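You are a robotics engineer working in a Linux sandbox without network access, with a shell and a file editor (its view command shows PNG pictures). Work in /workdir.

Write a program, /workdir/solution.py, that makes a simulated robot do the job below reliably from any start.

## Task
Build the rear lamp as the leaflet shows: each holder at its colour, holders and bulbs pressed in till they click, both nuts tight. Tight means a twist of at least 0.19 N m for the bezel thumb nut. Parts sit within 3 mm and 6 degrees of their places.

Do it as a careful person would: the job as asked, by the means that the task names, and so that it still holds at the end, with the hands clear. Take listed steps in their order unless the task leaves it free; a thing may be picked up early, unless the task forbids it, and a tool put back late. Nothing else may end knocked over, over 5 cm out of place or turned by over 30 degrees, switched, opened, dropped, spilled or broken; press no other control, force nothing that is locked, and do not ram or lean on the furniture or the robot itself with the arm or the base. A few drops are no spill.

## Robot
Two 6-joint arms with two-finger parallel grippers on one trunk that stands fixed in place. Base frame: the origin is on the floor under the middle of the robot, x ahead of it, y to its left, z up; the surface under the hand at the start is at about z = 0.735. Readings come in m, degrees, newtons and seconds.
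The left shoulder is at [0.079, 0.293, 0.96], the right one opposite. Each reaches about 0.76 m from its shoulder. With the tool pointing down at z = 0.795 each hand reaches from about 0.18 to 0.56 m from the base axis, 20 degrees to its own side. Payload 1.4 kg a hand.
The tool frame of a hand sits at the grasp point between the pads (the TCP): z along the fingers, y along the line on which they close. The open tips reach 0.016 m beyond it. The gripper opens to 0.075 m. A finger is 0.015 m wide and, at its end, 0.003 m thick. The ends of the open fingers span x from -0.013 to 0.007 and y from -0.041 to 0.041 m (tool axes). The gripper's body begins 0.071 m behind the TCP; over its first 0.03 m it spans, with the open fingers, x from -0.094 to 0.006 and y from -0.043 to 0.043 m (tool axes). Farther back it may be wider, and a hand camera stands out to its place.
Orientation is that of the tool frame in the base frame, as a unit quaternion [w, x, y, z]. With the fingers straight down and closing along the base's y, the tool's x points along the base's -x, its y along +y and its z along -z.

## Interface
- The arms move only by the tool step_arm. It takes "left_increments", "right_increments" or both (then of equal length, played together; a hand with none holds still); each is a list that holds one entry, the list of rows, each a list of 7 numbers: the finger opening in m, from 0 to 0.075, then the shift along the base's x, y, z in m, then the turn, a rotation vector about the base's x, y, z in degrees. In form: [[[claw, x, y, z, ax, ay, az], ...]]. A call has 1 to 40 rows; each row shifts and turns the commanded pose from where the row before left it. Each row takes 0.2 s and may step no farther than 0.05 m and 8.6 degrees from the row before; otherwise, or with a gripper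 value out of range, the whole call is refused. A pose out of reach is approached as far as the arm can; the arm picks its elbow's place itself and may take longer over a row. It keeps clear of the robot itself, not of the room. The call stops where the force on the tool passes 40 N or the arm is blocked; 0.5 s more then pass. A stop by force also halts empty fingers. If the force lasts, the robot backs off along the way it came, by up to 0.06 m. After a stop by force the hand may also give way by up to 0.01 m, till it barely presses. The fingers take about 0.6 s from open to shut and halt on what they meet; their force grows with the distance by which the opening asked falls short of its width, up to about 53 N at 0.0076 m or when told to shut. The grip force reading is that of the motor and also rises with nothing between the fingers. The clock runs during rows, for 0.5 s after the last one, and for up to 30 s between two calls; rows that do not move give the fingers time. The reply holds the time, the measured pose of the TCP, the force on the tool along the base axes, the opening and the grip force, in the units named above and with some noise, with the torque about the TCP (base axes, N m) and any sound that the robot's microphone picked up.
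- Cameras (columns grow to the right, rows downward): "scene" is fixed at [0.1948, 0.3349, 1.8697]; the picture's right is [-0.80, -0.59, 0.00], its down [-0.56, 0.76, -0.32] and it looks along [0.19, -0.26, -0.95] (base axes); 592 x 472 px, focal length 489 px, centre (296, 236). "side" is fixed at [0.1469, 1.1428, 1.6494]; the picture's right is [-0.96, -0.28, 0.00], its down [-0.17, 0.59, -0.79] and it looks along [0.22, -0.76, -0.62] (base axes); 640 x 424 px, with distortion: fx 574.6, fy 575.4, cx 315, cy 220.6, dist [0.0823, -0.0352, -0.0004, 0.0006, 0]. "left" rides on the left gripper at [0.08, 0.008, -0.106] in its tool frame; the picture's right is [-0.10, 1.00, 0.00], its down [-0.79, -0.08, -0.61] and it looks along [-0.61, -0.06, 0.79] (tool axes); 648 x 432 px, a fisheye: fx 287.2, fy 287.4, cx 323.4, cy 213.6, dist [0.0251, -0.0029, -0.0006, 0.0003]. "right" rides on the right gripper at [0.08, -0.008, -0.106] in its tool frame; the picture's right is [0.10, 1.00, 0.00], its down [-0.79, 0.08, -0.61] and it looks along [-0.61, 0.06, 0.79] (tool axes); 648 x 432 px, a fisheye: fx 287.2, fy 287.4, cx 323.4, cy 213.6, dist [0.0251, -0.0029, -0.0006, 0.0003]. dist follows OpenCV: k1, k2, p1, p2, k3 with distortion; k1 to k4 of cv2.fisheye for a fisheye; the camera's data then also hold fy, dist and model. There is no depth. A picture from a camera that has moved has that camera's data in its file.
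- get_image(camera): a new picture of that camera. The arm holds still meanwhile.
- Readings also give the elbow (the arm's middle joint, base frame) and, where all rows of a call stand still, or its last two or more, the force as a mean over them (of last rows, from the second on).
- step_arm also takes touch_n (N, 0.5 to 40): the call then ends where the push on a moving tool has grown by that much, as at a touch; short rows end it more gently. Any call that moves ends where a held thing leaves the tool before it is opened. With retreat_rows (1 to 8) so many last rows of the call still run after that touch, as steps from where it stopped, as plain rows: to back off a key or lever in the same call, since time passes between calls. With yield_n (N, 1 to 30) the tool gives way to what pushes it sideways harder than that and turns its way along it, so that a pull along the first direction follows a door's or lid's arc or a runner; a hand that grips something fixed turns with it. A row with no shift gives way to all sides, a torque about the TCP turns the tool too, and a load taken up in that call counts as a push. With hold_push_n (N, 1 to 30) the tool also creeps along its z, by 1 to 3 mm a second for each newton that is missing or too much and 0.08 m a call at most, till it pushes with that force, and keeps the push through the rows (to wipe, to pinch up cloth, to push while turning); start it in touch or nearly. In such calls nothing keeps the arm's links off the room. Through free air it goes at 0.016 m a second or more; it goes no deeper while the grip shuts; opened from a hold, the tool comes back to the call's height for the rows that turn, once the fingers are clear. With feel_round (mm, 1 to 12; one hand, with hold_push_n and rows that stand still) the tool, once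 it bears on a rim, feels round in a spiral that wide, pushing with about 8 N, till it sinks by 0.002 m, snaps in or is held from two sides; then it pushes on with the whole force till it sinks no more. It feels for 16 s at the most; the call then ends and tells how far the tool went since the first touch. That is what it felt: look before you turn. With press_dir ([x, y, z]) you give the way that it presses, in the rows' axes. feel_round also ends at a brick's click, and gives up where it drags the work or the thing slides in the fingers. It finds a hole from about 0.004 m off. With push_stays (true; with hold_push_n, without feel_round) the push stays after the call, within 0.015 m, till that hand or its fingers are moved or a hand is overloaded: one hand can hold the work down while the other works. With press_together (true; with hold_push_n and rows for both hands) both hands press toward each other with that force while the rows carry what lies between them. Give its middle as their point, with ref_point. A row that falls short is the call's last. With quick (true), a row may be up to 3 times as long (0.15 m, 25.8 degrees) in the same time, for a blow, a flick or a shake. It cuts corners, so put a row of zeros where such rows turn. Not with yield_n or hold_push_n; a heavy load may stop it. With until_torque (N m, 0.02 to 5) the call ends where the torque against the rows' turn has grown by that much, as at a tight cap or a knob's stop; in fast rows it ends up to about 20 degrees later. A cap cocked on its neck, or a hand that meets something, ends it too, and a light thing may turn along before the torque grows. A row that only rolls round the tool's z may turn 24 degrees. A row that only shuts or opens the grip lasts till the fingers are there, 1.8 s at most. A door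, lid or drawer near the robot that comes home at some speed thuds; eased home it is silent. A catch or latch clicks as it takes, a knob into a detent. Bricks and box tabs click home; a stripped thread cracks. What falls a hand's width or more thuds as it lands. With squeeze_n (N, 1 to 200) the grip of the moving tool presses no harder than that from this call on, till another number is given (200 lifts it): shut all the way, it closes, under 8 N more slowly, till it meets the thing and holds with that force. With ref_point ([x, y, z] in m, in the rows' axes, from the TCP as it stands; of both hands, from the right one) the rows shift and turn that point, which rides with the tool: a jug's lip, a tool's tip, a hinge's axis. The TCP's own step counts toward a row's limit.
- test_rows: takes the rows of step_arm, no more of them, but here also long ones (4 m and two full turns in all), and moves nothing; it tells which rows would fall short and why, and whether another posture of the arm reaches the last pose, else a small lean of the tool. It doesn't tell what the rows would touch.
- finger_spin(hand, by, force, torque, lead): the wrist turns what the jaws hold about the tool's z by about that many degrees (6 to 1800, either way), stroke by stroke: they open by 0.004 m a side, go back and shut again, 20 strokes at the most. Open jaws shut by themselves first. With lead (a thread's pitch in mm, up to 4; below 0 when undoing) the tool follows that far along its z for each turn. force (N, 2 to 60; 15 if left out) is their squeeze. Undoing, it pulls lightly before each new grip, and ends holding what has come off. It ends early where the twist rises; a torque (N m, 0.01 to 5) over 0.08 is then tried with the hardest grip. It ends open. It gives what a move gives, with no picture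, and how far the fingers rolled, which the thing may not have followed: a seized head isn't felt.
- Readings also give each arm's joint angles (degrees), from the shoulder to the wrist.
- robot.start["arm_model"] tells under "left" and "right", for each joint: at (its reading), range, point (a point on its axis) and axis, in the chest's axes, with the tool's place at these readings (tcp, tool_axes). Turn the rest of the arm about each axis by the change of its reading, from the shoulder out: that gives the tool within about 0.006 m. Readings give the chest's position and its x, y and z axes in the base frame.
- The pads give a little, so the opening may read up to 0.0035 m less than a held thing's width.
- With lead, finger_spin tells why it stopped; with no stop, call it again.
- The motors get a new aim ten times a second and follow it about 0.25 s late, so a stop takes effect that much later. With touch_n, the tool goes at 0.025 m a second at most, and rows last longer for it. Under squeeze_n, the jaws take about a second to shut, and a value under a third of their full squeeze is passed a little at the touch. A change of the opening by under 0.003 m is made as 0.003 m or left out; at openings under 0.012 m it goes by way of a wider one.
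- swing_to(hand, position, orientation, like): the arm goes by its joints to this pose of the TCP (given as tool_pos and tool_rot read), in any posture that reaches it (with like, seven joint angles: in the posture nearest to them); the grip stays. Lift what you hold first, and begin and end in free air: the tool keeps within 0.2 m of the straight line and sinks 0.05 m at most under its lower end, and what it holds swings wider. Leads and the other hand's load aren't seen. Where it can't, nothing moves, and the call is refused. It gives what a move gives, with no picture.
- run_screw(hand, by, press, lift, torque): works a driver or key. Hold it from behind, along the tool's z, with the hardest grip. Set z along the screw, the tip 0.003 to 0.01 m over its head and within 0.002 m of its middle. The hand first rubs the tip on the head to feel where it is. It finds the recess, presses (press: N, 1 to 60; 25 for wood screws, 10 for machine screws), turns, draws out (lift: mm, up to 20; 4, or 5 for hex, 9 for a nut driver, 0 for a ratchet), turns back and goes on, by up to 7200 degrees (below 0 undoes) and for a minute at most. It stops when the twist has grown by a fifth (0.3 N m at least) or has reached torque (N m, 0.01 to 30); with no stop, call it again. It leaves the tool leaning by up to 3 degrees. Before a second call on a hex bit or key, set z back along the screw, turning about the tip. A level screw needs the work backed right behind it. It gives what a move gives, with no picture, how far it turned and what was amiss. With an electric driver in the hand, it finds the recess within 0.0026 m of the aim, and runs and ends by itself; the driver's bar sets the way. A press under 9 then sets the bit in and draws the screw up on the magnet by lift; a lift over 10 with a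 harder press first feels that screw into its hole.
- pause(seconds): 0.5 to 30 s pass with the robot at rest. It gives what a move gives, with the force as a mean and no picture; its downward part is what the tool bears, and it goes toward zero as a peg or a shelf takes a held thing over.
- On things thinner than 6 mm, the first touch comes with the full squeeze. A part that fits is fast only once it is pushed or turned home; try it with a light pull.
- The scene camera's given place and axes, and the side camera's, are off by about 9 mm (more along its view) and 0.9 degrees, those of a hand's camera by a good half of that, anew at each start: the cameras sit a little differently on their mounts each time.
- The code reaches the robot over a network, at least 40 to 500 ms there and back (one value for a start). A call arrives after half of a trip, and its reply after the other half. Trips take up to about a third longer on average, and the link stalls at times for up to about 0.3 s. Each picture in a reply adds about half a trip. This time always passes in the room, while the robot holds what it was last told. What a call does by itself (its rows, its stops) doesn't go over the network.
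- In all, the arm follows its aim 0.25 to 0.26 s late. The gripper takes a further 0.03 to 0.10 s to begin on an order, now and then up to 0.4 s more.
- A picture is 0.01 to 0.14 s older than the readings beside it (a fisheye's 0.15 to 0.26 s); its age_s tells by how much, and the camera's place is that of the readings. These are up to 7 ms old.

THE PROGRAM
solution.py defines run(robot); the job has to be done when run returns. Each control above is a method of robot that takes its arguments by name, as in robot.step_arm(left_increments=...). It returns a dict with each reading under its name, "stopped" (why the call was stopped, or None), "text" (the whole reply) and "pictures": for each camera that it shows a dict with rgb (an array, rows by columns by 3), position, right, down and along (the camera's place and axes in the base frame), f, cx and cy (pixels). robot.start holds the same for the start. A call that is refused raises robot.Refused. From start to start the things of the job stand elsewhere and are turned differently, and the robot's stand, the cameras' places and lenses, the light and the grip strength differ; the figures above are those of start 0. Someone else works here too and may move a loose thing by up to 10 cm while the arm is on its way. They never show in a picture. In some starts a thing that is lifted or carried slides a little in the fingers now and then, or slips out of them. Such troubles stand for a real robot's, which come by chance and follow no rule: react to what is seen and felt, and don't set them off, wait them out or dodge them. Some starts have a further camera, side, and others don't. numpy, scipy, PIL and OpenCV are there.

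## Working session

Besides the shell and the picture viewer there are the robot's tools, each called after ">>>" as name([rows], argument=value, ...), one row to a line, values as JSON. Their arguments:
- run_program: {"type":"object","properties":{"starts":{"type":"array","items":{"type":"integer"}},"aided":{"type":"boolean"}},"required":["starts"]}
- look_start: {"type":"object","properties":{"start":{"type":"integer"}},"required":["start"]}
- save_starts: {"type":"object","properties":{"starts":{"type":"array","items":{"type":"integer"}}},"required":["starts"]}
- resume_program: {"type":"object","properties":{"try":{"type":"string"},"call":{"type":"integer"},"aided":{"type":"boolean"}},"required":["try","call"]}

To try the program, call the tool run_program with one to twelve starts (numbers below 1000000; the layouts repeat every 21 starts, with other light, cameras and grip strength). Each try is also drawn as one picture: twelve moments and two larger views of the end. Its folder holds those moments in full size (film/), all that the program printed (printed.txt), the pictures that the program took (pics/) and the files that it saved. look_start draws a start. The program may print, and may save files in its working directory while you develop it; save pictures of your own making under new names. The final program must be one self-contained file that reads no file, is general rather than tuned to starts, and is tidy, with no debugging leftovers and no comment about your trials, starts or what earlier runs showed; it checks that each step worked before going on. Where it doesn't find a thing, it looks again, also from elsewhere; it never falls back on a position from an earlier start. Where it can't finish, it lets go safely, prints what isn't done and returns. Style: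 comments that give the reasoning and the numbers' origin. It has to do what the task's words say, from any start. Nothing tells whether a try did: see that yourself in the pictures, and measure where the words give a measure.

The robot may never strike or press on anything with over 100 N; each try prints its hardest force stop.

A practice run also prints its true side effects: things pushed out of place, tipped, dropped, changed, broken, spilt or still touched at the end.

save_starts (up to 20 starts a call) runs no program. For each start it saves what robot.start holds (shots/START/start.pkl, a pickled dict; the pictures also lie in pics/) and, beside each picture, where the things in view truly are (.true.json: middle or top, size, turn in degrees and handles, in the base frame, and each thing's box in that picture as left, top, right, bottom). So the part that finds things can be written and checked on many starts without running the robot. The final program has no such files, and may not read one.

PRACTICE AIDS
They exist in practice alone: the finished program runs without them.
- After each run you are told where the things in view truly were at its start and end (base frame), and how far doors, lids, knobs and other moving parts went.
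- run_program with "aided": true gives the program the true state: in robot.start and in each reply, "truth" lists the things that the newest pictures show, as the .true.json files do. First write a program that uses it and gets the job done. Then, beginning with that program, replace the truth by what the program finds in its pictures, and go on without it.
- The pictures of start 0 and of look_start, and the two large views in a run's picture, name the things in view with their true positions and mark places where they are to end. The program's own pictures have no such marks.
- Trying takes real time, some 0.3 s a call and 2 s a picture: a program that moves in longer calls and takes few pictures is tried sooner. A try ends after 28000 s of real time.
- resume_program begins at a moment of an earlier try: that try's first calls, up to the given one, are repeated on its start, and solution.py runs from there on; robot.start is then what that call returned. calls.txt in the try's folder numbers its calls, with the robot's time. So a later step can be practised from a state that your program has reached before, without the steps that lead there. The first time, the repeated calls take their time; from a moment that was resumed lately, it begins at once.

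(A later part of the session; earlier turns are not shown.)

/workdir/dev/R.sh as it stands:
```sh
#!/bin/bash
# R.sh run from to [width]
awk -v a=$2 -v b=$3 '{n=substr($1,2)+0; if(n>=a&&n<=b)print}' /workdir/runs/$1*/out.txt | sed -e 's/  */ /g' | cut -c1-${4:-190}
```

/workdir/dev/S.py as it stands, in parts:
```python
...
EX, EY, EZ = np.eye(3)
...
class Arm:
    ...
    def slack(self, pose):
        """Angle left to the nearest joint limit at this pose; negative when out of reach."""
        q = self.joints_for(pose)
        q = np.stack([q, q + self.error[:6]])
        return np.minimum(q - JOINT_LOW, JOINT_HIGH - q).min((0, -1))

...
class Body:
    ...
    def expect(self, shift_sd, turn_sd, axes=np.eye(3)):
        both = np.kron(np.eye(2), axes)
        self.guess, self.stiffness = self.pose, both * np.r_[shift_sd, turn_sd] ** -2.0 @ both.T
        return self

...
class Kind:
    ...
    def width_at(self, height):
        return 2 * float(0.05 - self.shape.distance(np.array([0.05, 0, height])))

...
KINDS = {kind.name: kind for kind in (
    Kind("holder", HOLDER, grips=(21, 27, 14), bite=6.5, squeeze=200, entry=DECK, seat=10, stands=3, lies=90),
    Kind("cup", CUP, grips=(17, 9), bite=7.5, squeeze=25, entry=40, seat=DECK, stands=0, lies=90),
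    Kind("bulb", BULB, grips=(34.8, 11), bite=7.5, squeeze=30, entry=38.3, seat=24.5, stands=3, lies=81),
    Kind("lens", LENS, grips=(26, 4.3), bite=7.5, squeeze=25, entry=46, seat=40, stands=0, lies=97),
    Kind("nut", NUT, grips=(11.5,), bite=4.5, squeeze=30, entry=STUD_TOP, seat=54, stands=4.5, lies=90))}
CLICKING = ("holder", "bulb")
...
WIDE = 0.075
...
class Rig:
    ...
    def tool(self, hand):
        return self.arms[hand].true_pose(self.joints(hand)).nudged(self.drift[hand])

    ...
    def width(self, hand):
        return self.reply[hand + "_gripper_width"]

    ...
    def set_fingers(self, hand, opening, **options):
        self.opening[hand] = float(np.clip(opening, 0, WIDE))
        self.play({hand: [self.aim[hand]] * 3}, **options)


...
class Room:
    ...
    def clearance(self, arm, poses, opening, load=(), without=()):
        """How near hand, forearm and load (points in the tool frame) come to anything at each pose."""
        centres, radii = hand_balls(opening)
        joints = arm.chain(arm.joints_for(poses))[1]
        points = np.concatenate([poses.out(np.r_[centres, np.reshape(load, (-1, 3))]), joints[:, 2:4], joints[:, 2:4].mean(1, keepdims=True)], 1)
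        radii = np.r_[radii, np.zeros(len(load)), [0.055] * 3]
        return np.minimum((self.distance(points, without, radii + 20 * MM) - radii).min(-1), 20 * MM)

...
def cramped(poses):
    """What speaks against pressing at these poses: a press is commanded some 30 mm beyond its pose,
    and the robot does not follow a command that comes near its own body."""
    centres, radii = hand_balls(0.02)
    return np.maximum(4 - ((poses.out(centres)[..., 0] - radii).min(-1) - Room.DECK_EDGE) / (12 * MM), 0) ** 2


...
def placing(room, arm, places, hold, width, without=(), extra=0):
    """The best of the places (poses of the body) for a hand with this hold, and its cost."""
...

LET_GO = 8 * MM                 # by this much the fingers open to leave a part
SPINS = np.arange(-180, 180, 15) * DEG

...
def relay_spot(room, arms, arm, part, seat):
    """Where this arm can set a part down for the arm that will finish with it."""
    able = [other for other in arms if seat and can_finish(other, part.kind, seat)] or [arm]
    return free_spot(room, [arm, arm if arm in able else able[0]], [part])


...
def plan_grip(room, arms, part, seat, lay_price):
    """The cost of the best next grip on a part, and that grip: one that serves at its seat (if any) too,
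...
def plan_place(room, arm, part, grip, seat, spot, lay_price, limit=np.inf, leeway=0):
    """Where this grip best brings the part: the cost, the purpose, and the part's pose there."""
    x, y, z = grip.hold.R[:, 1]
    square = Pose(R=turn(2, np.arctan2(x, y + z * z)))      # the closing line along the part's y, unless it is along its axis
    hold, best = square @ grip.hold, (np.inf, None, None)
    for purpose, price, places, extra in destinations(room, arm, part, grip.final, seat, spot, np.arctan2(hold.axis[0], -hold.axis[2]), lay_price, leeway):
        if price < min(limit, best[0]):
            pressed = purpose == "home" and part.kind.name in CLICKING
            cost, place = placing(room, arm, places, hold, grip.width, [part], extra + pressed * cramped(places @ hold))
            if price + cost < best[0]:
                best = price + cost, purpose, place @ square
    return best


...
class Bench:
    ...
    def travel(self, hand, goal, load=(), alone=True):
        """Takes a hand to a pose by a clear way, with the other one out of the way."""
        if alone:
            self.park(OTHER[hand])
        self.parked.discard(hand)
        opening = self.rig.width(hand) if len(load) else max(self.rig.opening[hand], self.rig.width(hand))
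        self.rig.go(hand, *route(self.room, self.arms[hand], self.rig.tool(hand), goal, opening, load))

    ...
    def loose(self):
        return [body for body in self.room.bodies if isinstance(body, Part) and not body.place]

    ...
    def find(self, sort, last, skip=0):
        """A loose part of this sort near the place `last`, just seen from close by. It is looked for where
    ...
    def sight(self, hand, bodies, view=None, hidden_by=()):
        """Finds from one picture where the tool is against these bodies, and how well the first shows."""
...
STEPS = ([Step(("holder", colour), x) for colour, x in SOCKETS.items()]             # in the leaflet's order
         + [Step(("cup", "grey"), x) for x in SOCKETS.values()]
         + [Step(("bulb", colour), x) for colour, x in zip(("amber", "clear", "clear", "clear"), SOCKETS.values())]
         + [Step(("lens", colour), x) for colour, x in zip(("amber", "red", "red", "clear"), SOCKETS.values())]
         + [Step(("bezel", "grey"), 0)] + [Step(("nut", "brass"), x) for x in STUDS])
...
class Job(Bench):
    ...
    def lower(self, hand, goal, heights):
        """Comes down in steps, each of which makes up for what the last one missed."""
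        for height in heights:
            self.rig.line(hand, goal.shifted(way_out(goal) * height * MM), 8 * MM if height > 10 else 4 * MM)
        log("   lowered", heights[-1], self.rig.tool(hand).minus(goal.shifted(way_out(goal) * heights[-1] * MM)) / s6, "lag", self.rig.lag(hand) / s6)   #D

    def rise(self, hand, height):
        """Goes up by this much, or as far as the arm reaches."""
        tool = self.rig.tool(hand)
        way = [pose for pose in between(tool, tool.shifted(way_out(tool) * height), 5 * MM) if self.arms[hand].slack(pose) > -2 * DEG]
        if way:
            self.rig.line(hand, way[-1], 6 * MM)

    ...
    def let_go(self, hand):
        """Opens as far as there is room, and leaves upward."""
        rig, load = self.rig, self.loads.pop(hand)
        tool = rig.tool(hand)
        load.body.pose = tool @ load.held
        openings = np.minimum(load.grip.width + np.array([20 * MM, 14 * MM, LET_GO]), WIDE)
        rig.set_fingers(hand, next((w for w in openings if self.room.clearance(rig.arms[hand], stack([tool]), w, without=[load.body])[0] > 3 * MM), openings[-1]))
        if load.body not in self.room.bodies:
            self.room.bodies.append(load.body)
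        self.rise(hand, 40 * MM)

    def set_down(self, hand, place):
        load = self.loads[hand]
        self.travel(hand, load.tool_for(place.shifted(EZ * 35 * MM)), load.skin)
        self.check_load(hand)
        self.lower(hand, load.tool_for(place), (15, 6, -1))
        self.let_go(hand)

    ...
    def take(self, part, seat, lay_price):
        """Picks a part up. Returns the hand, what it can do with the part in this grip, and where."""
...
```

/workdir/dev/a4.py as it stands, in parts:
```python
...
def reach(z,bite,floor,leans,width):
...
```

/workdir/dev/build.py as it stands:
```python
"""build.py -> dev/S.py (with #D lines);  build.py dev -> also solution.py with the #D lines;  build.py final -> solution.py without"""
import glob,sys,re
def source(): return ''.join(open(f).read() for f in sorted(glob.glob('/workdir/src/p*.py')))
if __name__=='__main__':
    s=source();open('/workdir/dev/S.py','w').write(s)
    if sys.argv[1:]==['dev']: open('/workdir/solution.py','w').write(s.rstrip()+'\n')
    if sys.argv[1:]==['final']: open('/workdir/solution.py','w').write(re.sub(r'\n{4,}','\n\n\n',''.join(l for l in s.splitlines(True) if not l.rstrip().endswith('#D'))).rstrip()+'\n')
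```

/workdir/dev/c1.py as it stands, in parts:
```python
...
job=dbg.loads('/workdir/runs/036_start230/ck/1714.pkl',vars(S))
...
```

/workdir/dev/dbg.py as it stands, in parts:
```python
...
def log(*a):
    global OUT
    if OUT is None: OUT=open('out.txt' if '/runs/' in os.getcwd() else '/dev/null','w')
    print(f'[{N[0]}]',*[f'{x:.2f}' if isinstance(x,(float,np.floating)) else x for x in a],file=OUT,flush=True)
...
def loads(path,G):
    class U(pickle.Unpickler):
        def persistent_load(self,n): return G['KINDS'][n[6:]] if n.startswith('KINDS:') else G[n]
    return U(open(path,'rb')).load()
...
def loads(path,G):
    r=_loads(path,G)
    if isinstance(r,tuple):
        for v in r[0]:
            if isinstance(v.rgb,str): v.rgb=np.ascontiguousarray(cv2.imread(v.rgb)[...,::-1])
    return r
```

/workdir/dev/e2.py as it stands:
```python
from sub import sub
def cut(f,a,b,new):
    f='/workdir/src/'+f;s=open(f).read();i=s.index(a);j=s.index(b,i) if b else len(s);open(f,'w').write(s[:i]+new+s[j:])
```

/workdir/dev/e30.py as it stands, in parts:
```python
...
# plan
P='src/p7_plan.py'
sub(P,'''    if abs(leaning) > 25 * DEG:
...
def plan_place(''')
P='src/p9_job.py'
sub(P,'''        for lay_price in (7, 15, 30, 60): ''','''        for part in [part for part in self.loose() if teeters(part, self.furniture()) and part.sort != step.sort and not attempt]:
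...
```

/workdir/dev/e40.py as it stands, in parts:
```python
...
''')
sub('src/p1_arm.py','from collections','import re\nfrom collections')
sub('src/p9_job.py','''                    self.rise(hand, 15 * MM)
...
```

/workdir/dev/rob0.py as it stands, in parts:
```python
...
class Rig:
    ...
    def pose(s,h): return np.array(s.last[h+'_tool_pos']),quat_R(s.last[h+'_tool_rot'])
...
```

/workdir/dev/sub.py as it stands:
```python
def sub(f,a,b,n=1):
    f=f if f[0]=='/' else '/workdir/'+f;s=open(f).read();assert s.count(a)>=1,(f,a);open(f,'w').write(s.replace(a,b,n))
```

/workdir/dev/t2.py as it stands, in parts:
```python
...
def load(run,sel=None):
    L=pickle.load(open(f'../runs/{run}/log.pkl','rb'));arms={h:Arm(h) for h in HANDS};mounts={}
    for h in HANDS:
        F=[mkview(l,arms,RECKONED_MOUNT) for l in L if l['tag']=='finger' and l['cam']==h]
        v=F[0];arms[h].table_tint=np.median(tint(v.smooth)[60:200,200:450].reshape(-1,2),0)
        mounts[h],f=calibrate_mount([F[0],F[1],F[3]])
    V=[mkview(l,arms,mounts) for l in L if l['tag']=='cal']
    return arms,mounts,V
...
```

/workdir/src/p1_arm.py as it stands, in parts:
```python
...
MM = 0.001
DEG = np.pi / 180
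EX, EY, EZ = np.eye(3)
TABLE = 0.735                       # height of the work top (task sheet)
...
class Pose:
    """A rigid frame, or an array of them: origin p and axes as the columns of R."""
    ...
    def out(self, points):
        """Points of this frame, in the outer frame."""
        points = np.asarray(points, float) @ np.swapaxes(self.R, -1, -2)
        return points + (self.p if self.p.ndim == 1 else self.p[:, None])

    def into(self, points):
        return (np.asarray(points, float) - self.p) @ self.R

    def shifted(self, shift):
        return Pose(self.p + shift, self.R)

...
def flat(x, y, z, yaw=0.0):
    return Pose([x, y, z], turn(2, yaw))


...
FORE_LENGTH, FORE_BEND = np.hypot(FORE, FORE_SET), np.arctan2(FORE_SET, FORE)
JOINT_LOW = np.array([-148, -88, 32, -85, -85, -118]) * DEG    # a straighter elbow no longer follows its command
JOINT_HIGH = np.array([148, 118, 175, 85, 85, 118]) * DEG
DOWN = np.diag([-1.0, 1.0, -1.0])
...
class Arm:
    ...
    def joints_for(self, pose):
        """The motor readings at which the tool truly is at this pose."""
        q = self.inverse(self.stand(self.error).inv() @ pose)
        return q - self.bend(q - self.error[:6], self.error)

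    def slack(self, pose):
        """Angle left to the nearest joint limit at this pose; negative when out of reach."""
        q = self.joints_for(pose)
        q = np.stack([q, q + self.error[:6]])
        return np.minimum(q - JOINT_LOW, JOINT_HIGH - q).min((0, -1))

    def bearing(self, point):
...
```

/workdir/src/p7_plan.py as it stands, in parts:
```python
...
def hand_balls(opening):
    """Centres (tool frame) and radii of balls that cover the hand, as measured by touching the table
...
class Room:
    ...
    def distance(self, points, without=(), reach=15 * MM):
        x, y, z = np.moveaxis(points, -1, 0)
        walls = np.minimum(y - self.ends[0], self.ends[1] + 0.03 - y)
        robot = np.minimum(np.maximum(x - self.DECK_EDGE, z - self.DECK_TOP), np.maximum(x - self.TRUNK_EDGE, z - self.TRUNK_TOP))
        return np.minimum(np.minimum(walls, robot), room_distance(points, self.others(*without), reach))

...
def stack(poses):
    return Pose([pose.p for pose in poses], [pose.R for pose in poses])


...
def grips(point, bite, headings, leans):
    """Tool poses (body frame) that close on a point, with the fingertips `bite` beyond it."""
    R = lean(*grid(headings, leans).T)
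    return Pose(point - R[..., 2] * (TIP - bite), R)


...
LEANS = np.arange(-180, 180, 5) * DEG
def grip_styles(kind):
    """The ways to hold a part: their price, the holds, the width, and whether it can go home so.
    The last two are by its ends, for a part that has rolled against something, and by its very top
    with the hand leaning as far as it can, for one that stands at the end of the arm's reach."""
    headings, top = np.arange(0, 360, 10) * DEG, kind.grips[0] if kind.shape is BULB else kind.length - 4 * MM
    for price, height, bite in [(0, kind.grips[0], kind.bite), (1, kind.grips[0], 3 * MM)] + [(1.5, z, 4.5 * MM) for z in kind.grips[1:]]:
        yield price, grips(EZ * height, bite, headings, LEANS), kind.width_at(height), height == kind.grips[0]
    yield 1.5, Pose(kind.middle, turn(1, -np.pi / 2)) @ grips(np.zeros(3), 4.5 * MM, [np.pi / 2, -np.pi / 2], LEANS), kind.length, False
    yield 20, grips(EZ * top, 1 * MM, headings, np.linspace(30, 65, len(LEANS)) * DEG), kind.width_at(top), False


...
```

View /workdir/tmp/m.png

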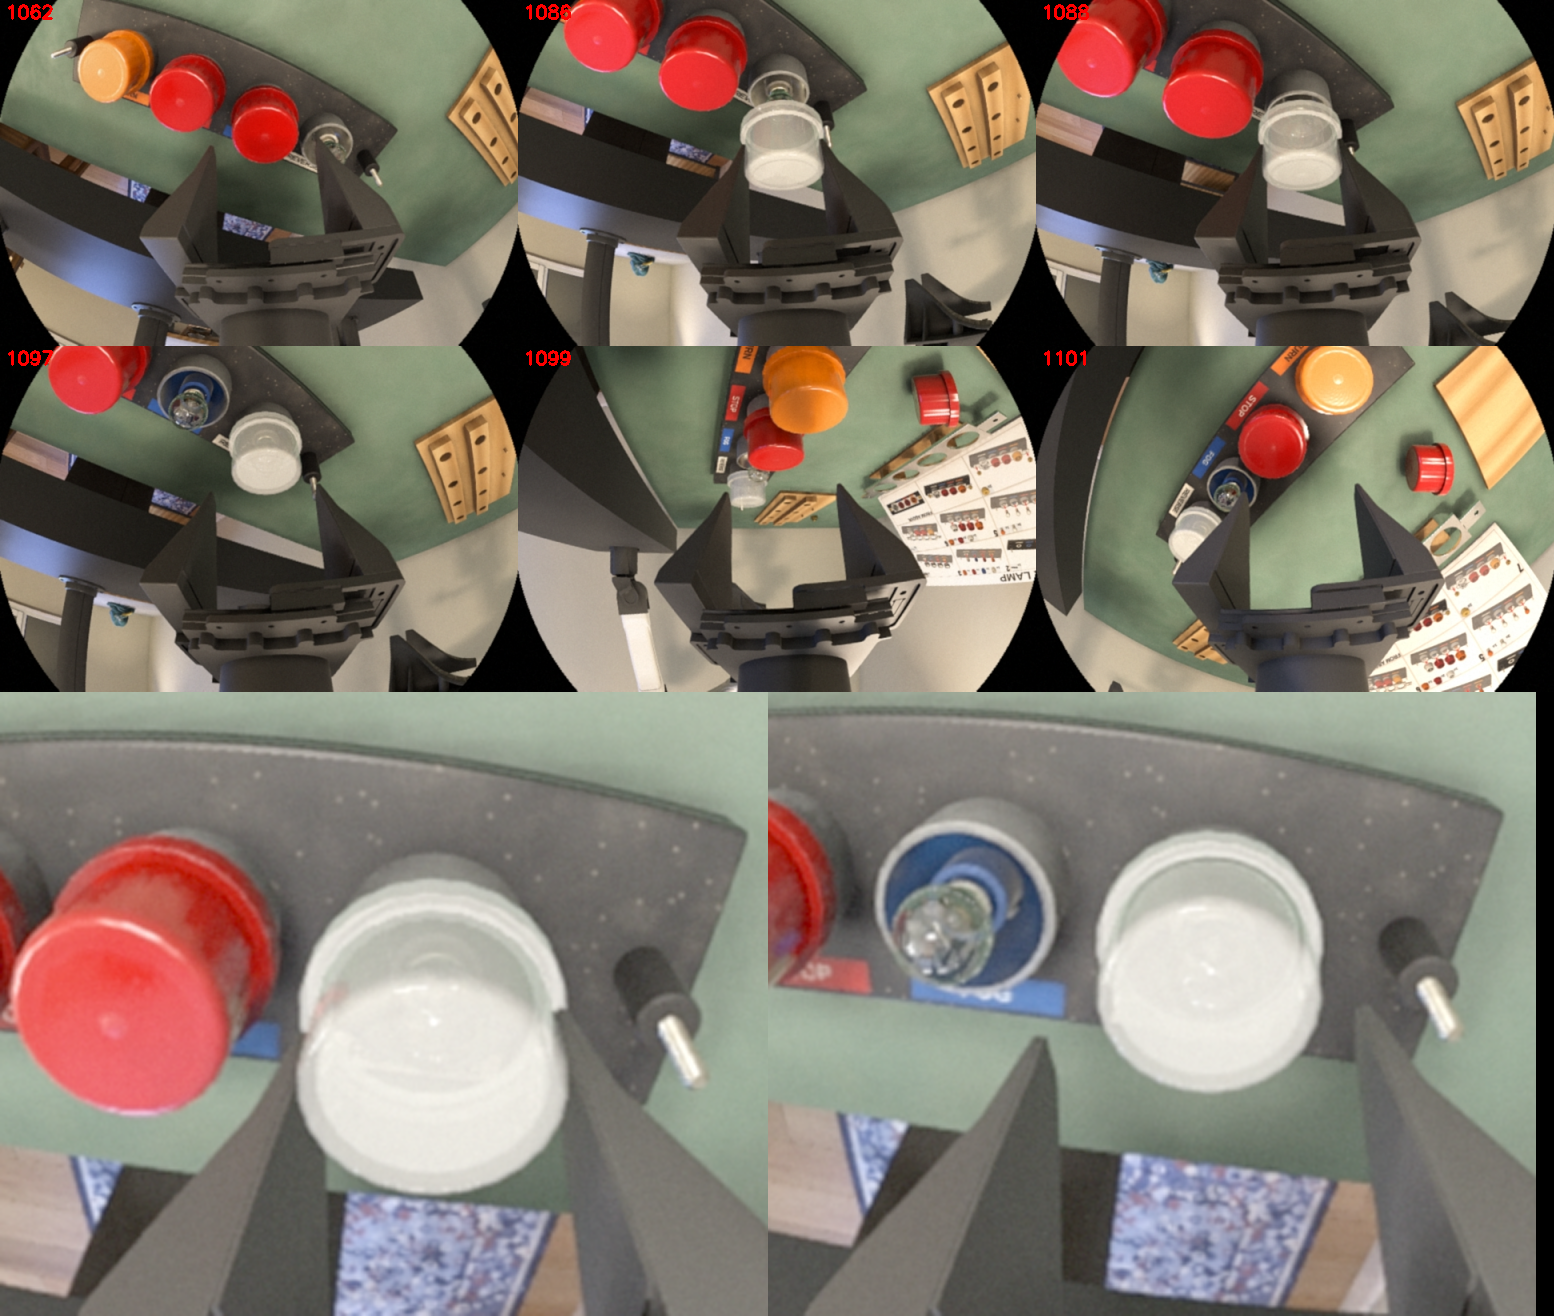

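```bash
cd /workdir && rm -rf tmp/src_bak_036 && cp -r src tmp/src_bak_036 && cd dev && cat > e31.py <<'E'
from e2 import *
sub('src/p1_arm.py','''JOINT_LOW = np.array([-148, -88, 32, -85, -85, -118]) * DEG    # a straighter elbow no longer follows its command
''','''JOINT_LOW = np.array([-148, -88, 24, -85, -85, -118]) * DEG    # a straighter elbow no longer follows its command
''')
sub('src/p1_arm.py','''        """Angle left to the nearest joint limit at this pose; negative when out of reach."""
        q = self.joints_for(pose)
        q = np.stack([q, q + self.error[:6]])
        return np.minimum(q - JOINT_LOW, JOINT_HIGH - q).min((0, -1))
''','''        """Angle left to the nearest joint limit at this pose; negative when out of reach. The elbow's
        last 12 degrees add only 4 mm of reach, so they count as 4."""
        q = self.joints_for(pose)
        q = np.stack([q, q + self.error[:6]])
        left = q - JOINT_LOW
        left[..., 2] = np.maximum(left[..., 2] - 8 * DEG, left[..., 2] / 3)
        return np.minimum(left, JOINT_HIGH - q).min((0, -1))
''')
sub('src/p7_plan.py','''    yield 20, grips(EZ * top, 1 * MM, headings, np.linspace(30, 65, len(LEANS)) * DEG), kind.width_at(top), False
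''','''    for price, bite in ((20, 1 * MM), (27, -0.5 * MM)):
        yield price, grips(EZ * top, bite, headings, np.linspace(30, 65, len(LEANS)) * DEG), kind.width_at(top), False
''')
E
python3 e31.py && python3 build.py dev && python3 c1.py | head -6; cd .. && cat > tmp/exp.py <<'E'
import dbg
rig=job.rig;hand='left';arm=job.arms[hand]
part=job.find(("lens","clear"),np.array([0.572,0.35,0.76]))
part.pose=Pose(part.pose.p)
for rep_ in range(2):
    goal=Pose(part.pose.p+[0,-0.062,0])@grips(EZ*26*MM,7.5*MM,[0],[0])[0]
    job.travel(hand,goal.shifted(EZ*55*MM))
    rig.set_fingers(hand,0.05,squeeze_n=25)
    job.lower(hand,goal,(42,22));job.sight(hand,[part.expect([1*MM,1*MM,0.3*MM],[1*DEG]*3)])
    goal=Pose(part.pose.p+[0,-0.062,0])@grips(EZ*26*MM,7.5*MM,[0],[0])[0]
    job.lower(hand,goal,(11,4,0,0))
    for w in ((50,56,60,64,68,72,75),(50,64,50,70,50,75))[rep_]:
        rig.set_fingers(hand,w*MM)
        job.sight(hand,[part.expect([3*MM,3*MM,0.3*MM],[1*DEG]*3)])
        log('OPEN',w,rig.width(hand)/MM,'lens top in tool',rig.tool(hand).into(part.pose.out(EZ*37.3*MM))/MM,'model gap',(part.distance(rig.tool(hand).out(hand_balls(rig.width(hand))[0]))-hand_balls(0.05)[1]).min()/MM)
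    rig.set_fingers(hand,0.05);job.rise(hand,50*MM)
part=job.find(("nut","brass"),np.array([0.758,-0.24,0.745]))
hand,purpose,place=job.take(part,flat(0.3,-0.162,TABLE+0.054),7)
job.set_down(hand,place)
part=job.find(("nut","brass"),place.p)
E
```

```text
[ 0.76 -0.24  0.73] [-0.  0.  1.] [ 0.76 -0.24  0.74] [ 0.06 -0.3   0.96] 0.6999509316713426 dict_keys(['name', 'shape', 'squeeze', 'lies', 'grips', 'bite', 'entry', 'seat', 'stands', 'width', 'length', 'middle', 'skin', 'core', 'outlines']) 0.017 [0.01] 0.0045000000000000005 0.024000003933906555
grip brass nut right cost 33.5076790927725 tilt 51.26731840017745 width 24.000003933906555 opening 35.00000393390655
33.5076790927725 0.3015904426574707
0 0.024000003933906555 best slack with table clear -2.6009291153742473 35.17706428270729 best low with slack>0 -4.775427136769705 55.03572469304336
1 0.024000003933906555 best slack with table clear -2.6009247270512814 35.17706428270729 best low with slack>0 -3.9158287779942347 55.03572469304336
20 0.024000003933906555 best slack with table clear 8.832001888144413 54.717992222853866 best low with slack>0 6.933959316120508 51.29955570664858
```

>>> resume_program(try="036_start230", call=169)

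```text
start 230: the program ran to its end; ended at 474 s after 91 calls; force stops 0; side effects: none; picture: runs/038_start230/film.png
truly, at the start (base frame, m): rear lamp housing middle [0.488, 0.059, 0.771], turned -87.0 degrees; reflector cup middle [0.438, 0.589, 0.753], turned 66.0 degrees; amber lens middle [0.622, 0.476, 0.763], turned 51.0 degrees; reflector cup middle [0.465, 0.485, 0.757], turned 28.0 degrees; red lens middle [0.664, 0.333, 0.754], turned -18.0 degrees; reflector cup middle [0.496, 0.392, 0.757], turned 180.0 degrees; red lens middle [0.546, 0.598, 0.76], turned 48.0 degrees; reflector cup middle [0.496, 0.316, 0.757], turned 180.0 degrees; clear lens middle [0.572, 0.35, 0.763], turned 75.0 degrees; lamp bezel middle [0.614, 0.1, 0.761], turned -88.0 degrees; orange bulb holder middle [0.488, -0.186, 0.76], turned -1.0 degrees; amber flasher bulb middle [0.538, -0.263, 0.768], turned -1.0 degrees; red bulb holder middle [0.484, -0.338, 0.76], turned -1.0 degrees; clear signal bulb middle [0.61, -0.502, 0.745], turned -12.0 degrees; blue bulb holder middle [0.437, -0.403, 0.747], turned 143.0 degrees; clear signal bulb middle [0.536, -0.339, 0.768], turned -1.0 degrees
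truly, at the end (base frame, m): rear lamp housing middle [0.488, 0.059, 0.771], turned -87.0 degrees; reflector cup middle [0.438, 0.589, 0.753], turned 66.0 degrees; amber lens middle [0.622, 0.476, 0.763], turned 51.0 degrees; reflector cup middle [0.465, 0.485, 0.757], turned 28.0 degrees; red lens middle [0.664, 0.333, 0.754], turned -18.0 degrees; reflector cup middle [0.496, 0.392, 0.757], turned 180.0 degrees; red lens middle [0.546, 0.598, 0.76], turned 48.0 degrees; reflector cup middle [0.496, 0.316, 0.757], turned 180.0 degrees; clear lens middle [0.573, 0.37, 0.763], turned 71.0 degrees; lamp bezel middle [0.614, 0.1, 0.761], turned -88.0 degrees; orange bulb holder middle [0.488, -0.186, 0.76], turned -1.0 degrees; amber flasher bulb middle [0.538, -0.263, 0.768], turned -1.0 degrees; red bulb holder middle [0.484, -0.338, 0.76], turned -1.0 degrees; clear signal bulb middle [0.61, -0.502, 0.745], turned -12.0 degrees; blue bulb holder middle [0.437, -0.403, 0.747], turned 143.0 degrees; clear signal bulb middle [0.536, -0.339, 0.768], turned -1.0 degrees
```

```bash
cd /workdir && cat runs/038*/out.txt | grep -v "sight q" | sed -e 's/  */ /g' | cut -c1-230; cat runs/038*/printed.txt | tail
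```

```text
[177] found clear lens [576.03 346.88 762.51] tilt 0.08 merit 0.94 [ 0.51 -0.89 0.24]
[181] lowered 22 [-26.91 0.87 -0.01 -0.01 -0.8 0.02] lag [-2.9 0.02 -3.09 -0.45 0.77 -0.14]
[186] lowered 0 [-27.63 0.81 -5.13 -0.02 0.72 -0.15] lag [ 1.47 0.26 0.99 -0.02 -0.21 0.27]
[188] OPEN 50 50.00 lens top in tool [-30.41 61.34 -9.72] model gap 3.31
[190] OPEN 56 56.20 lens top in tool [-31.56 61.23 -10.57] model gap 0.68
[192] OPEN 60 60.10 lens top in tool [-31.91 64.43 -11.1 ] model gap 1.28
[194] OPEN 64 64.10 lens top in tool [-30.77 64.79 -7.78] model gap 1.20
[196] OPEN 68 68.00 lens top in tool [-30.83 68.96 -9.27] model gap 2.75
[198] OPEN 72 72.20 lens top in tool [-31.08 69.21 -8.91] model gap 1.60
[200] OPEN 75 75.10 lens top in tool [-29.36 70.27 -4.79] model gap 1.69
[206] lowered 22 [-31.45 0.9 -5.08 0.11 0.06 -0.08] lag [ 1.23 0.32 1.35 0.12 -0.07 0.17]
[211] lowered 0 [-26.13 0.48 -0.77 0.02 -0.29 0.02] lag [-1.08 -0.02 -1.55 -0.11 0.32 -0.01]
[213] OPEN 50 51.30 lens top in tool [-24.67 60.17 -4.42] model gap 2.84
[215] OPEN 64 64.30 lens top in tool [-23.78 65.37 -3.48] model gap 2.42
[217] OPEN 50 50.60 lens top in tool [-29.08 65.68 -10.45] model gap 6.75
[219] OPEN 70 69.50 lens top in tool [-28.32 71.94 -7.63] model gap 5.00
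[221] OPEN 50 49.70 lens top in tool [-26.33 72.06 -5.11] model gap 14.93
[223] OPEN 75 74.70 lens top in tool [-28.03 71.88 -8.26] model gap 2.40
[233] found brass nut [ 758. -241.52 743.49] tilt 0.14 merit 0.93 [ 0.94 -0.03 0.23]
[233] grip brass nut right cost 41.02 tilt 51.78 width 24.00 opening 35.00
[233] grip brass nut right cost 41.02 tilt 51.78 width 24.00 opening 35.00
[235] lowered 42 [-0.6 0.43 -0.25 -0.09 -0.24 0.01] lag [-0.65 0.05 -3.87 -0. 0.64 -0.33]
[237] lowered 22 [-0.63 -1.04 -2.12 0.41 0.68 -0.23] lag [-0.05 1.07 -1.83 -0.41 -0.03 -0.08]
[239] hover 2 [-0.54 -0.34 0.86]
[241] lowered 0 [ 0.7 -0.8 -3.25 -0.04 0.01 -0.1 ] lag [-0.14 3.06 -0.68 -0.07 -0.15 0.3 ]
[243] shut 23.90 of 24.00 27.80 [ 1.3 -0.31 -3.52 0.04 -0.51 -0.05]
[245] in hand 0.93 [-0. 0.22 -0.45 -0.5 -0.14 0.65] 
[245] purpose stand
[247] in hand 0.85 [ 0.04 0.29 -0.11 -0.2 0.95 0.26] 
[250] lowered -1 [ 2.75 -0.46 0.87 0.08 -0.57 0.01] lag [ 0.41 1.5 1.02 -0.04 0.13 0.08]
[260] found brass nut [ 371.94 -301.48 743.18] tilt 0.02 merit 0.95 [-0.91 -1.04 -0.28]
```

```bash
cd /workdir/dev && cat > e32.py <<'E'
from e2 import *
sub('src/p9_job.py','''        openings = np.minimum(load.grip.width + np.array([20 * MM, 14 * MM, LET_GO]), WIDE)
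        rig.set_fingers(hand, next((w for w in openings if self.room.clearance(rig.arms[hand], stack([tool]), w, without=[load.body])[0] > 3 * MM), openings[-1]))
''','''        openings = np.minimum(load.grip.width + np.array([AMPLE, 14 * MM, LET_GO]), WIDE)
        free = lambda opening: self.room.clearance(rig.arms[hand], stack([tool]), opening + FLICK, without=[load.body])[0] > 3 * MM
        rig.set_fingers(hand, next(filter(free, openings), openings[-1]))
''')
sub('src/p7_plan.py','''LET_GO = 8 * MM                 # by this much the fingers open to leave a part
''','''LET_GO, AMPLE = 8 * MM, 20 * MM      # by this much the fingers open to leave a part: at least, and if they can
FLICK = 8 * MM                  # opening fast, they fling what they touch, so they need this much more room
''')
sub('src/p7_plan.py','''            pressed = purpose == "home" and part.kind.name in CLICKING
            cost, place = placing(room, arm, places, hold, grip.width, [part], extra + pressed * cramped(places @ hold))
''','''            if purpose == "home" and part.kind.name in CLICKING:
                extra = extra + cramped(places @ hold)
            elif purpose == "home":      # better not with a finger between two parts of the row
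                extra = extra + np.maximum(5 - room.clearance(arm, places @ hold, grip.width + AMPLE + FLICK, without=[part]) / MM, 0) / 4
            cost, place = placing(room, arm, places, hold, grip.width, [part], extra)
''')
E
python3 e32.py && python3 build.py dev && cat > c3.py <<'E'
import S,dbg,sys,pickle,time
from S import *
S.log=lambda *a:None
job=dbg.loads('/workdir/runs/036_start230/ck/1714.pkl',vars(S))
room=job.room;room.shunned=[];arms=list(job.arms.values());arm=arms[1]
part=[p for p in job.loose() if p.sort[0]=='nut'][0]
seat=job.housing.pose@flat(.162,0,part.kind.seat);p0=part.pose
for d in range(0,8):
    part.pose=p0.shifted(EX*d*MM);print(d,plan_grip(room,arms,part,seat,7)[0])
import glob,re
for r in sorted(glob.glob('/workdir/runs/036_*')):
  for l in open(r+'/out.txt'):
    m=re.match(r"\[(\d+)\] checkpoint (\d+) \('(lens|cup)",l)
    if not m: continue
    job=dbg.loads(f'{r}/ck/{m[1]}.pkl',vars(S));room=job.room;arms=list(job.arms.values());step=STEPS[int(m[2])]
    seat=job.housing.pose@flat(step.x*MM,0,KINDS[step.sort[0]].seat)
    P=[p for p in job.loose() if p.sort==step.sort]
    if not P: continue
    part=min(P,key=lambda p:np.linalg.norm(p.middle-seat.p))
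    c,g=plan_grip(room,arms,part,seat,7);arm=job.arms[g.hand]
    c2,pur,pl=plan_place(room,arm,part,g,seat,relay_spot(room,arms,arm,part,seat),7)
    t=stack([pl@g.hold])
    print(r[-3:],step.sort[0],step.x,g.hand,pur,round(c,1),'along row',round(abs(t.R[0,:,1]@job.housing.pose.R[:,0]),2),[round(room.clearance(arm,t,g.width+w*MM,without=[part])[0]/MM,1).item() for w in (8,14,20)],'slack',round(arm.slack(t)[0]/DEG))
E
python3 c3.py
```

```text
0 33.5076790927725
1 39.109741873157795
2 41.58654373084584
3 41.89980366132209
4 inf
5 inf
6 inf
7 inf
230 cup -102 left home 0.0 along row 0.87 [10.0, 10.0, 10.0] slack 47
230 cup -34 left home 0.0 along row 0.87 [10.0, 8.6, 7.0] slack 41
230 cup 34 left home 0.0 along row 0.26 [10.0, 10.0, 10.0] slack 32
230 cup 102 left home 0.1 along row 0.5 [5.7, 5.8, 6.5] slack 26
230 lens -102 left home 1.4 along row 0.5 [11.0, 12.4, 14.3] slack 28
230 lens -34 left home 1.8 along row 0.5 [10.8, 12.2, 12.9] slack 37
230 lens 34 left home 1.7 along row 0.5 [10.8, 12.2, 12.9] slack 46
230 lens 102 left home 0.0 along row 0.87 [10.2, 8.4, 6.7] slack 23
231 cup -102 left home 0.0 along row 0.87 [10.0, 10.0, 10.0] slack 48
231 cup -34 left home 0.0 along row 0.87 [10.0, 8.6, 7.0] slack 23
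231 cup 34 left home 0.0 along row 0.87 [10.0, 8.6, 7.0] slack 28
231 cup 102 left home 0.1 along row 0.5 [5.7, 5.8, 6.5] slack 29
231 lens -102 left home 0.0 along row 0.97 [13.0, 14.2, 13.4] slack 42
231 lens -34 left home 1.8 along row 0.5 [10.8, 12.2, 12.9] slack 37
231 lens 34 left home 0.1 along row 0.71 [13.0, 14.2, 15.9] slack 28
231 lens 102 left home 0.6 along row 0.71 [11.4, 10.8, 10.3] slack 52
244 cup -102 left home 0.0 along row 0.5 [10.0, 10.0, 10.0] slack 49
244 cup -34 left home 0.0 along row 0.26 [10.0, 10.0, 10.0] slack 43
244 cup 34 left home 0.0 along row 0.5 [10.0, 10.0, 10.0] slack 34
244 cup 102 left home 0.9 along row 0.5 [7.9, 7.9, 7.9] slack 66
244 lens -102 left home 0.5 along row 0.5 [12.1, 13.5, 15.3] slack 25
244 lens -34 left home 1.9 along row 0.5 [10.8, 12.2, 12.9] slack 37
244 lens 34 left home 2.2 along row 0.5 [10.8, 12.2, 12.9] slack 50
244 lens 102 left home 0.0 along row 0.87 [9.4, 8.4, 6.7] slack 16
245 cup -102 left home 0.0 along row 0.71 [10.0, 10.0, 10.0] slack 48
245 cup -34 left home 0.0 along row 0.26 [10.0, 10.0, 10.0] slack 44
245 cup 34 left home 0.0 along row 0.26 [10.0, 10.0, 10.0] slack 35
245 cup 102 left home 0.0 along row 0.26 [9.6, 9.6, 9.6] slack 22
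245 lens -102 left home 0.0 along row 0.97 [13.0, 14.2, 13.4] slack 43
245 lens -34 left home 1.1 along row 0.71 [8.2, 7.4, 6.9] slack 22
245 lens 34 left home 2.0 along row 0.5 [10.6, 10.6, 10.5] slack 45
245 lens 102 left home 2.3 along row 0.5 [10.6, 10.6, 10.5] slack 60
246 cup -102 left home 0.0 along row 0.87 [10.0, 10.0, 10.0] slack 46
246 cup -34 left home 1.4 along row 0.5 [7.7, 7.7, 7.7] slack 43
246 cup 34 left home 0.1 along row 0.26 [10.0, 10.0, 10.0] slack 30
246 cup 102 left home 0.1 along row 0.0 [9.4, 9.4, 9.4] slack 26
246 lens -102 left home 0.0 along row 0.26 [13.0, 14.2, 15.9] slack 41
246 lens -34 left home 1.1 along row 0.71 [8.2, 7.4, 6.9] slack 21
246 lens 34 left home 0.6 along row 0.5 [12.1, 13.5, 15.3] slack 18
246 lens 102 left home 0.0 along row 0.26 [12.2, 12.2, 12.2] slack 14
247 cup -102 left home 0.0 along row 0.87 [10.0, 10.0, 10.0] slack 15
247 cup -34 left home 0.0 along row 0.5 [10.0, 10.0, 10.0] slack 41
247 cup 34 left home 1.8 along row 0.71 [7.4, 6.5, 5.9] slack 28
247 cup 102 left home 0.1 along row 0.26 [9.4, 9.4, 9.4] slack 24
247 lens -102 left home 0.1 along row 0.97 [12.8, 14.1, 12.4] slack 40
247 lens -34 left home 0.0 along row 0.0 [13.0, 14.2, 15.9] slack 38
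247 lens 34 left home 2.1 along row 0.5 [10.8, 12.2, 12.9] slack 47
247 lens 102 left home 0.0 along row 0.87 [10.2, 8.4, 6.7] slack 24
248 cup -102 left home 0.0 along row 0.71 [10.0, 10.0, 10.0] slack 48
248 cup -34 left home 0.0 along row 0.87 [10.0, 8.6, 7.0] slack 21
248 cup 34 left home 0.0 along row 0.87 [10.0, 8.6, 7.0] slack 26
248 cup 102 left home 0.0 along row 0.26 [7.1, 7.1, 7.1] slack 22
248 lens -102 left home 0.1 along row 0.71 [12.8, 14.1, 15.9] slack 36
248 lens -34 left home 0.7 along row 0.0 [11.4, 12.8, 14.7] slack 58
248 lens 34 left home 1.1 along row 0.26 [11.2, 12.6, 14.6] slack 64
248 lens 102 left home 2.8 along row 0.5 [7.4, 7.4, 7.4] slack 55
250 cup -102 left home 0.0 along row 0.5 [10.0, 10.0, 10.0] slack 48
250 cup -34 left home 0.0 along row 0.0 [10.0, 10.0, 10.0] slack 43
250 cup 34 left home 0.0 along row 0.5 [10.0, 10.0, 10.0] slack 32
250 cup 102 left home 0.0 along row 0.26 [7.2, 7.2, 7.2] slack 22
250 lens -102 left home 0.0 along row 0.5 [13.0, 14.2, 15.9] slack 42
250 lens -34 left home 0.0 along row 0.0 [13.2, 14.4, 16.1] slack 38
250 lens 34 left home 0.0 along row 0.0 [13.2, 14.4, 16.1] slack 29
250 lens 102 left home 1.1 along row 0.71 [9.7, 9.0, 8.4] slack 32
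```

```bash
cd /workdir && dev/R.sh 036_start247 735 935 170 | grep -vE "head pan|sight q|lowered" | head -120
```

```text
[745] plate 6 0.84 [299.15 -4.16 735. ] -90.14 [0.8 0.5 0.41 0.09 0.1 0.11]
[745] SEAT ('cup', 'grey') -102 6 [ 0.03 0.24 -0.87 0.12 -0.27 0.01] 0.79
[745] SEAT ('cup', 'grey') -34 6 [-0.31 0.26 -0.41 -0.07 -0.46 -0.43] 0.76
[745] SEAT ('cup', 'grey') 34 6 [ 0.13 0.11 -0.51 -0.71 -0.07 0.08] 0.84
[745] SEAT ('cup', 'grey') 102 6 [-0.22 0.43 -0.46 -0.18 0.34 0.02] 0.80
[745] checkpoint 8 ('bulb', 'amber') t=1365.4 real=1966 cpu=177 rss=365
[753] view slid [6. 2. 0.] 0.73 0.19
[753] view slid [5. 3. 0.] 0.71 0.17
[753] found amber bulb [ 550.73 -348.09 754.27] tilt 81.08 merit 0.71 [ 1.82 0.29 -0.16]
[753] grip amber bulb right cost 9.78 tilt 27.64 width 24.00 opening 28.00
[753] grip amber bulb right cost 9.78 tilt 27.64 width 24.00 opening 28.00
[763] hover 0 [-0.76 -0.54 -0.19]
[767] shut 23.80 of 24.00 26.50 [ 0.84 -0.6 0.66 -0.52 -0.36 0.05]
[769] SLID? 0.39 0.70 [ 0.04 0.38 5.78 -0.6 -0.26 0.85]
[769] SLID
[769] in hand 0.70 [ 0.04 0.38 -0.22 -0.6 -0.26 0.85] 
[769] purpose loose
[772] SLID? 0.56 0.55 [ 2.42 0.1 -2.11 0.25 -0.14 -0.34]
[772] in hand 0.56 [ 0.07 0.4 -0.14 -0.65 0.88 0.94] 
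[774] in hand 0.65 [ 0.14 -0.05 0.24 -0.37 -0.58 0.52] 
[779] hover 0 [-0.41 -0.36 -0. ]
[780] push 36.30 0 -> [ 1.29 1.32 3.1 0.39 -0.47 0.03] [0.57 0. 0.4 ] 
[781] push 31.30 2.50 -> [ 2.26 3.71 7.24 1.12 -0.6 0.14] [1.87 0. 4.96] 
[782] push 46.30 0 -> [-1.09 -0.19 -3.73 -0.09 0.11 -0. ] [ 0.34 -0.25 -0.66] 
[783] in hand 0.63 [ 0.34 -0.15 0.23 -0.27 -0.25 0.38] 
[788] hover 0 [-0.3 0.62 -0.04]
[789] push 36.29 0 -> [-0.11 1. 2.43 0.09 0.08 -0.1 ] [0.12 0.03 0.34] 
[790] push 31.29 2.50 -> [-0.14 0.75 6.58 0.23 0.14 -0.13] [ 0.38 -0.68 4.47] 
[791] push 46.29 0 -> [-1.43 0.13 -3.6 -0.09 0.55 -0.04] [ 1.55 0.8 -0.51] 
[792] in hand 0.53 [ 0.3 -0.02 0.66 -0.54 0.08 0.76] 
[794] hover 1 [0.4 0.45 1.8 ]
[795] push 36.29 0 -> [ 1.65 1.66 3.81 0.43 -0.65 0.11] [0.39 0.1 0.12] 
[796] push 31.29 2.50 -> [-0.71 1.28 5.11 0.54 0.14 -0.05] [0.08 0.24 2.68] 
[797] push 46.29 0 -> [-2.3 -0.52 -2.33 0.03 0.51 -0.25] [-1. -0.71 -0.32] 
[798] in hand 0.56 [ 0.39 -0.01 0.33 -0.26 0.15 0.37] 
[801] hover 0.50 [-0.09 -0.39 -1.02]
[802] push 36.29 0 -> [ 1.27 0.89 1.76 0.05 -0.21 -0.27] [ 0.22 -0.07 0.27] 
[803] push 31.29 2.50 -> [-0.12 0.08 6.04 0.12 0.04 -0.13] [ 0.25 -0.98 4.4 ] 
[804] push 46.29 0 -> [-1.55 -1.69 -6.43 -0.44 0.55 -0.27] [ 0.55 0.58 -0.65] 
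[805] SLID? 0.41 0.46 [-0.49 0.03 -2.25 -0.17 0.05 0.24]
[805] in hand 0.41 [ 0.6 0.05 0.14 -0.4 0.22 0.56] 
[809] hover 0 [ 0.45 -0.45 -2.02]
[810] push 36.29 0 -> [ 1.12 0.61 2.3 -0.06 -0.04 -0.11] [0.77 0.3 0.57] 
[811] push 31.29 2.50 -> [ 0.43 1.31 6.39 0.44 0.2 -0.19] [ 1.51 -0.4 5.24] 
[812] push 46.29 0 -> [-0.11 0.6 -3.97 -0.02 0.55 -0.3 ] [ 2.28 1.8 -0.99] 
[813] in hand 0.53 [ 0.43 -0.06 0.27 -0.11 0.05 0.16] 
[815] hover 1 [-0.13 0.16 1.68]
[816] push 36.29 0 -> [ 0.34 -0.13 3.76 0.26 -0.21 0.08] [0.72 0.7 0.2 ] 
[817] push 31.29 2.50 -> [ 0.06 -0.6 6.63 -0.02 -0.21 0.06] [ 1.09 -0.48 5.13] 
[818] push 46.29 0 -> [-2.6 -1.81 -4.82 -0.5 0.37 0.04] [-0.3 -0.1 -0.44] 
[819] SLID? 0.49 0.37 [ 2.21 0.12 -2.53 -0.34 -0.3 0.48]
[819] in hand 0.49 [ 0.22 0.02 0.6 -0.38 0.48 0.54] 
[824] hover 0 [-1.58 -1.51 -1.52]
[825] push 36.29 0 -> [-0.34 0.18 2.4 0.14 -0.08 0.11] [ 0.24 -0.12 -0.14] 
[826] push 31.29 2.50 -> [-0.76 0.17 5.94 -0.11 0.13 0.03] [-0.73 -1.09 4.41] 
[827] push 46.29 0 -> [-1.78 -0.25 -5.48 -0.34 0.38 -0.08] [-0.17 -0.07 -1.14] 
[828] in hand 0.51 [ 0.15 -0.43 0.58 -0.19 0.43 0.27] 
[831] hover 0.50 [-0.66 -0.12 0.3 ]
[832] push 36.29 0 -> [ 1.98 0.87 4.46 0.46 -0.53 0.13] [-2.06 -1. 0.09] 
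[833] push 31.29 2.50 -> [ 1.58 0.01 6.43 0.33 -0.31 -0.03] [-2.02 -0.57 3.12] 
[834] push 46.29 0 -> [ 2.16 -1.73 -2.9 -0.18 -0.09 -0.11] [ 0.01 0.03 -0.58] 
[835] SLID? 0.43 0.70 [ 0.79 -0.47 -4.18 0.22 0.28 -0.33]
[835] SLID
[835] in hand 0.70 [ 0.04 -0.47 0.32 0.22 0.28 -0.33] 
[840] hover 0 [ 0.35 0.27 -0.1 ]
[841] push 36.29 0 -> [-0.51 1.28 3.86 0.52 0.36 -0.2 ] [ 0.47 -0.47 1.99] 
[842] push 31.29 2.50 -> [-0.61 1.53 8.09 0.7 0.28 -0.3 ] [ 1.42 -0.29 5.11] 
[843] push 46.29 0 -> [-2.17 -0.97 -3.33 0.1 0.64 -0.18] [ 1.71 1.04 -0.53] 
[844] in hand 0.66 [ 0.39 -0.52 -0.15 0.18 0.57 -0.26] 
[846] hover 1 [-0.35 -0.22 0.27]
[847] push 36.29 0 -> [ 0.62 -0.26 3.74 0.02 -0.08 0.01] [-0.85 -0.85 1.6 ] 
[848] push 31.29 2.50 -> [-0.37 -0.03 7.85 -0.16 0.43 -0.2 ] [-0.77 -1.96 5.49] 
[849] push 46.29 0 -> [ 0.15 -0.19 -2.87 -0.44 0.26 -0.1 ] [-0.16 -0.44 -0.33] 
[850] in hand 0.56 [ 0.45 -0.17 -0.12 -0.21 0.26 0.3 ] 
[854] hover 0 [-0.08 -0.01 0.74]
[855] push 36.28 0 -> [ 0.71 2.44 3.95 0.2 0.04 -0.36] [ 0.47 -0.14 1.58] 
[856] push 31.28 2.50 -> [-1.98 2.1 6.5 0.55 0.45 -0.32] [0.89 0.05 3.38] 
[857] push 46.28 0 -> [-2.84 -0.13 -3.11 -0.21 0.75 -0.4 ] [-0.26 -0.36 -0.49] 
[858] in hand 0.53 [ 0.32 -0.22 0.07 -0.31 0.51 0.46] 
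[860] hover 1 [0.61 0.14 1.96]
[861] push 36.28 0 -> [ 1.17 0.99 3.94 0.36 -0.54 0.02] [0.03 0.11 0.31] 
[862] push 31.28 2.50 -> [ 0.48 0.01 6.48 0.33 -0.13 0.13] [-1.56 -0.86 2.86] 
[863] push 46.28 0 -> [-0.7 0. -3.07 -0.22 0.19 -0.03] [ 0.86 0.29 -0.89] 
[864] SLID? 0.55 0.49 [ 0.91 -0.08 -1.99 -0.07 0.37 0.1 ]
[864] in hand 0.55 [ 0.19 -0.25 0.12 -0.3 0.53 0.44] 
[864] TROUBLE the amber bulb does not go in
[864] at insert:2551 < assemble:2466 < put_in:2431 < work:2699
[887] plate 6 0.84 [299.03 -4.09 735. ] -90.18 [0.74 0.57 0.31 0.11 0.11 0.06]
[887] SEAT ('cup', 'grey') -102 6 [-0.03 0.13 -0.61 0.18 -0.3 -0.07] 0.78
[887] SEAT ('cup', 'grey') -34 6 [-0.28 0.08 -0.38 -0.54 -0.37 -0.28] 0.76
[887] SEAT ('cup', 'grey') 34 6 [ 0.18 0.13 -0.66 -0.9 -0.33 0.29] 0.81
[887] SEAT ('cup', 'grey') 102 6 [-0.22 0.25 -0.36 -0.53 0.33 0.02] 0.82
[914] checkpoint 8 ('bulb', 'amber') t=1644.6 real=2432 cpu=193 rss=365
[923] found amber bulb [ 352.63 -425.57 745.65] tilt 81.08 merit 0.73 [ 13.79 8.22 -13.35]
[923] grip amber bulb right cost 3.52 tilt 26.08 width 24.00 opening 35.00
[929] hover 2 [0.21 0.29 1.68]
[933] shut 24.70 of 24.00 27.10 [ 1.84 -0.08 -0.55 -0.01 -0.11 -0.33]
[935] SLID? 0.35 0.42 [-0.14 0.18 4.32 -0.04 -1.14 0.05]
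[935] in hand 0.35 [ 0.09 0.55 -0.06 -0.4 0.86 0.59] 
[935] purpose loose
```

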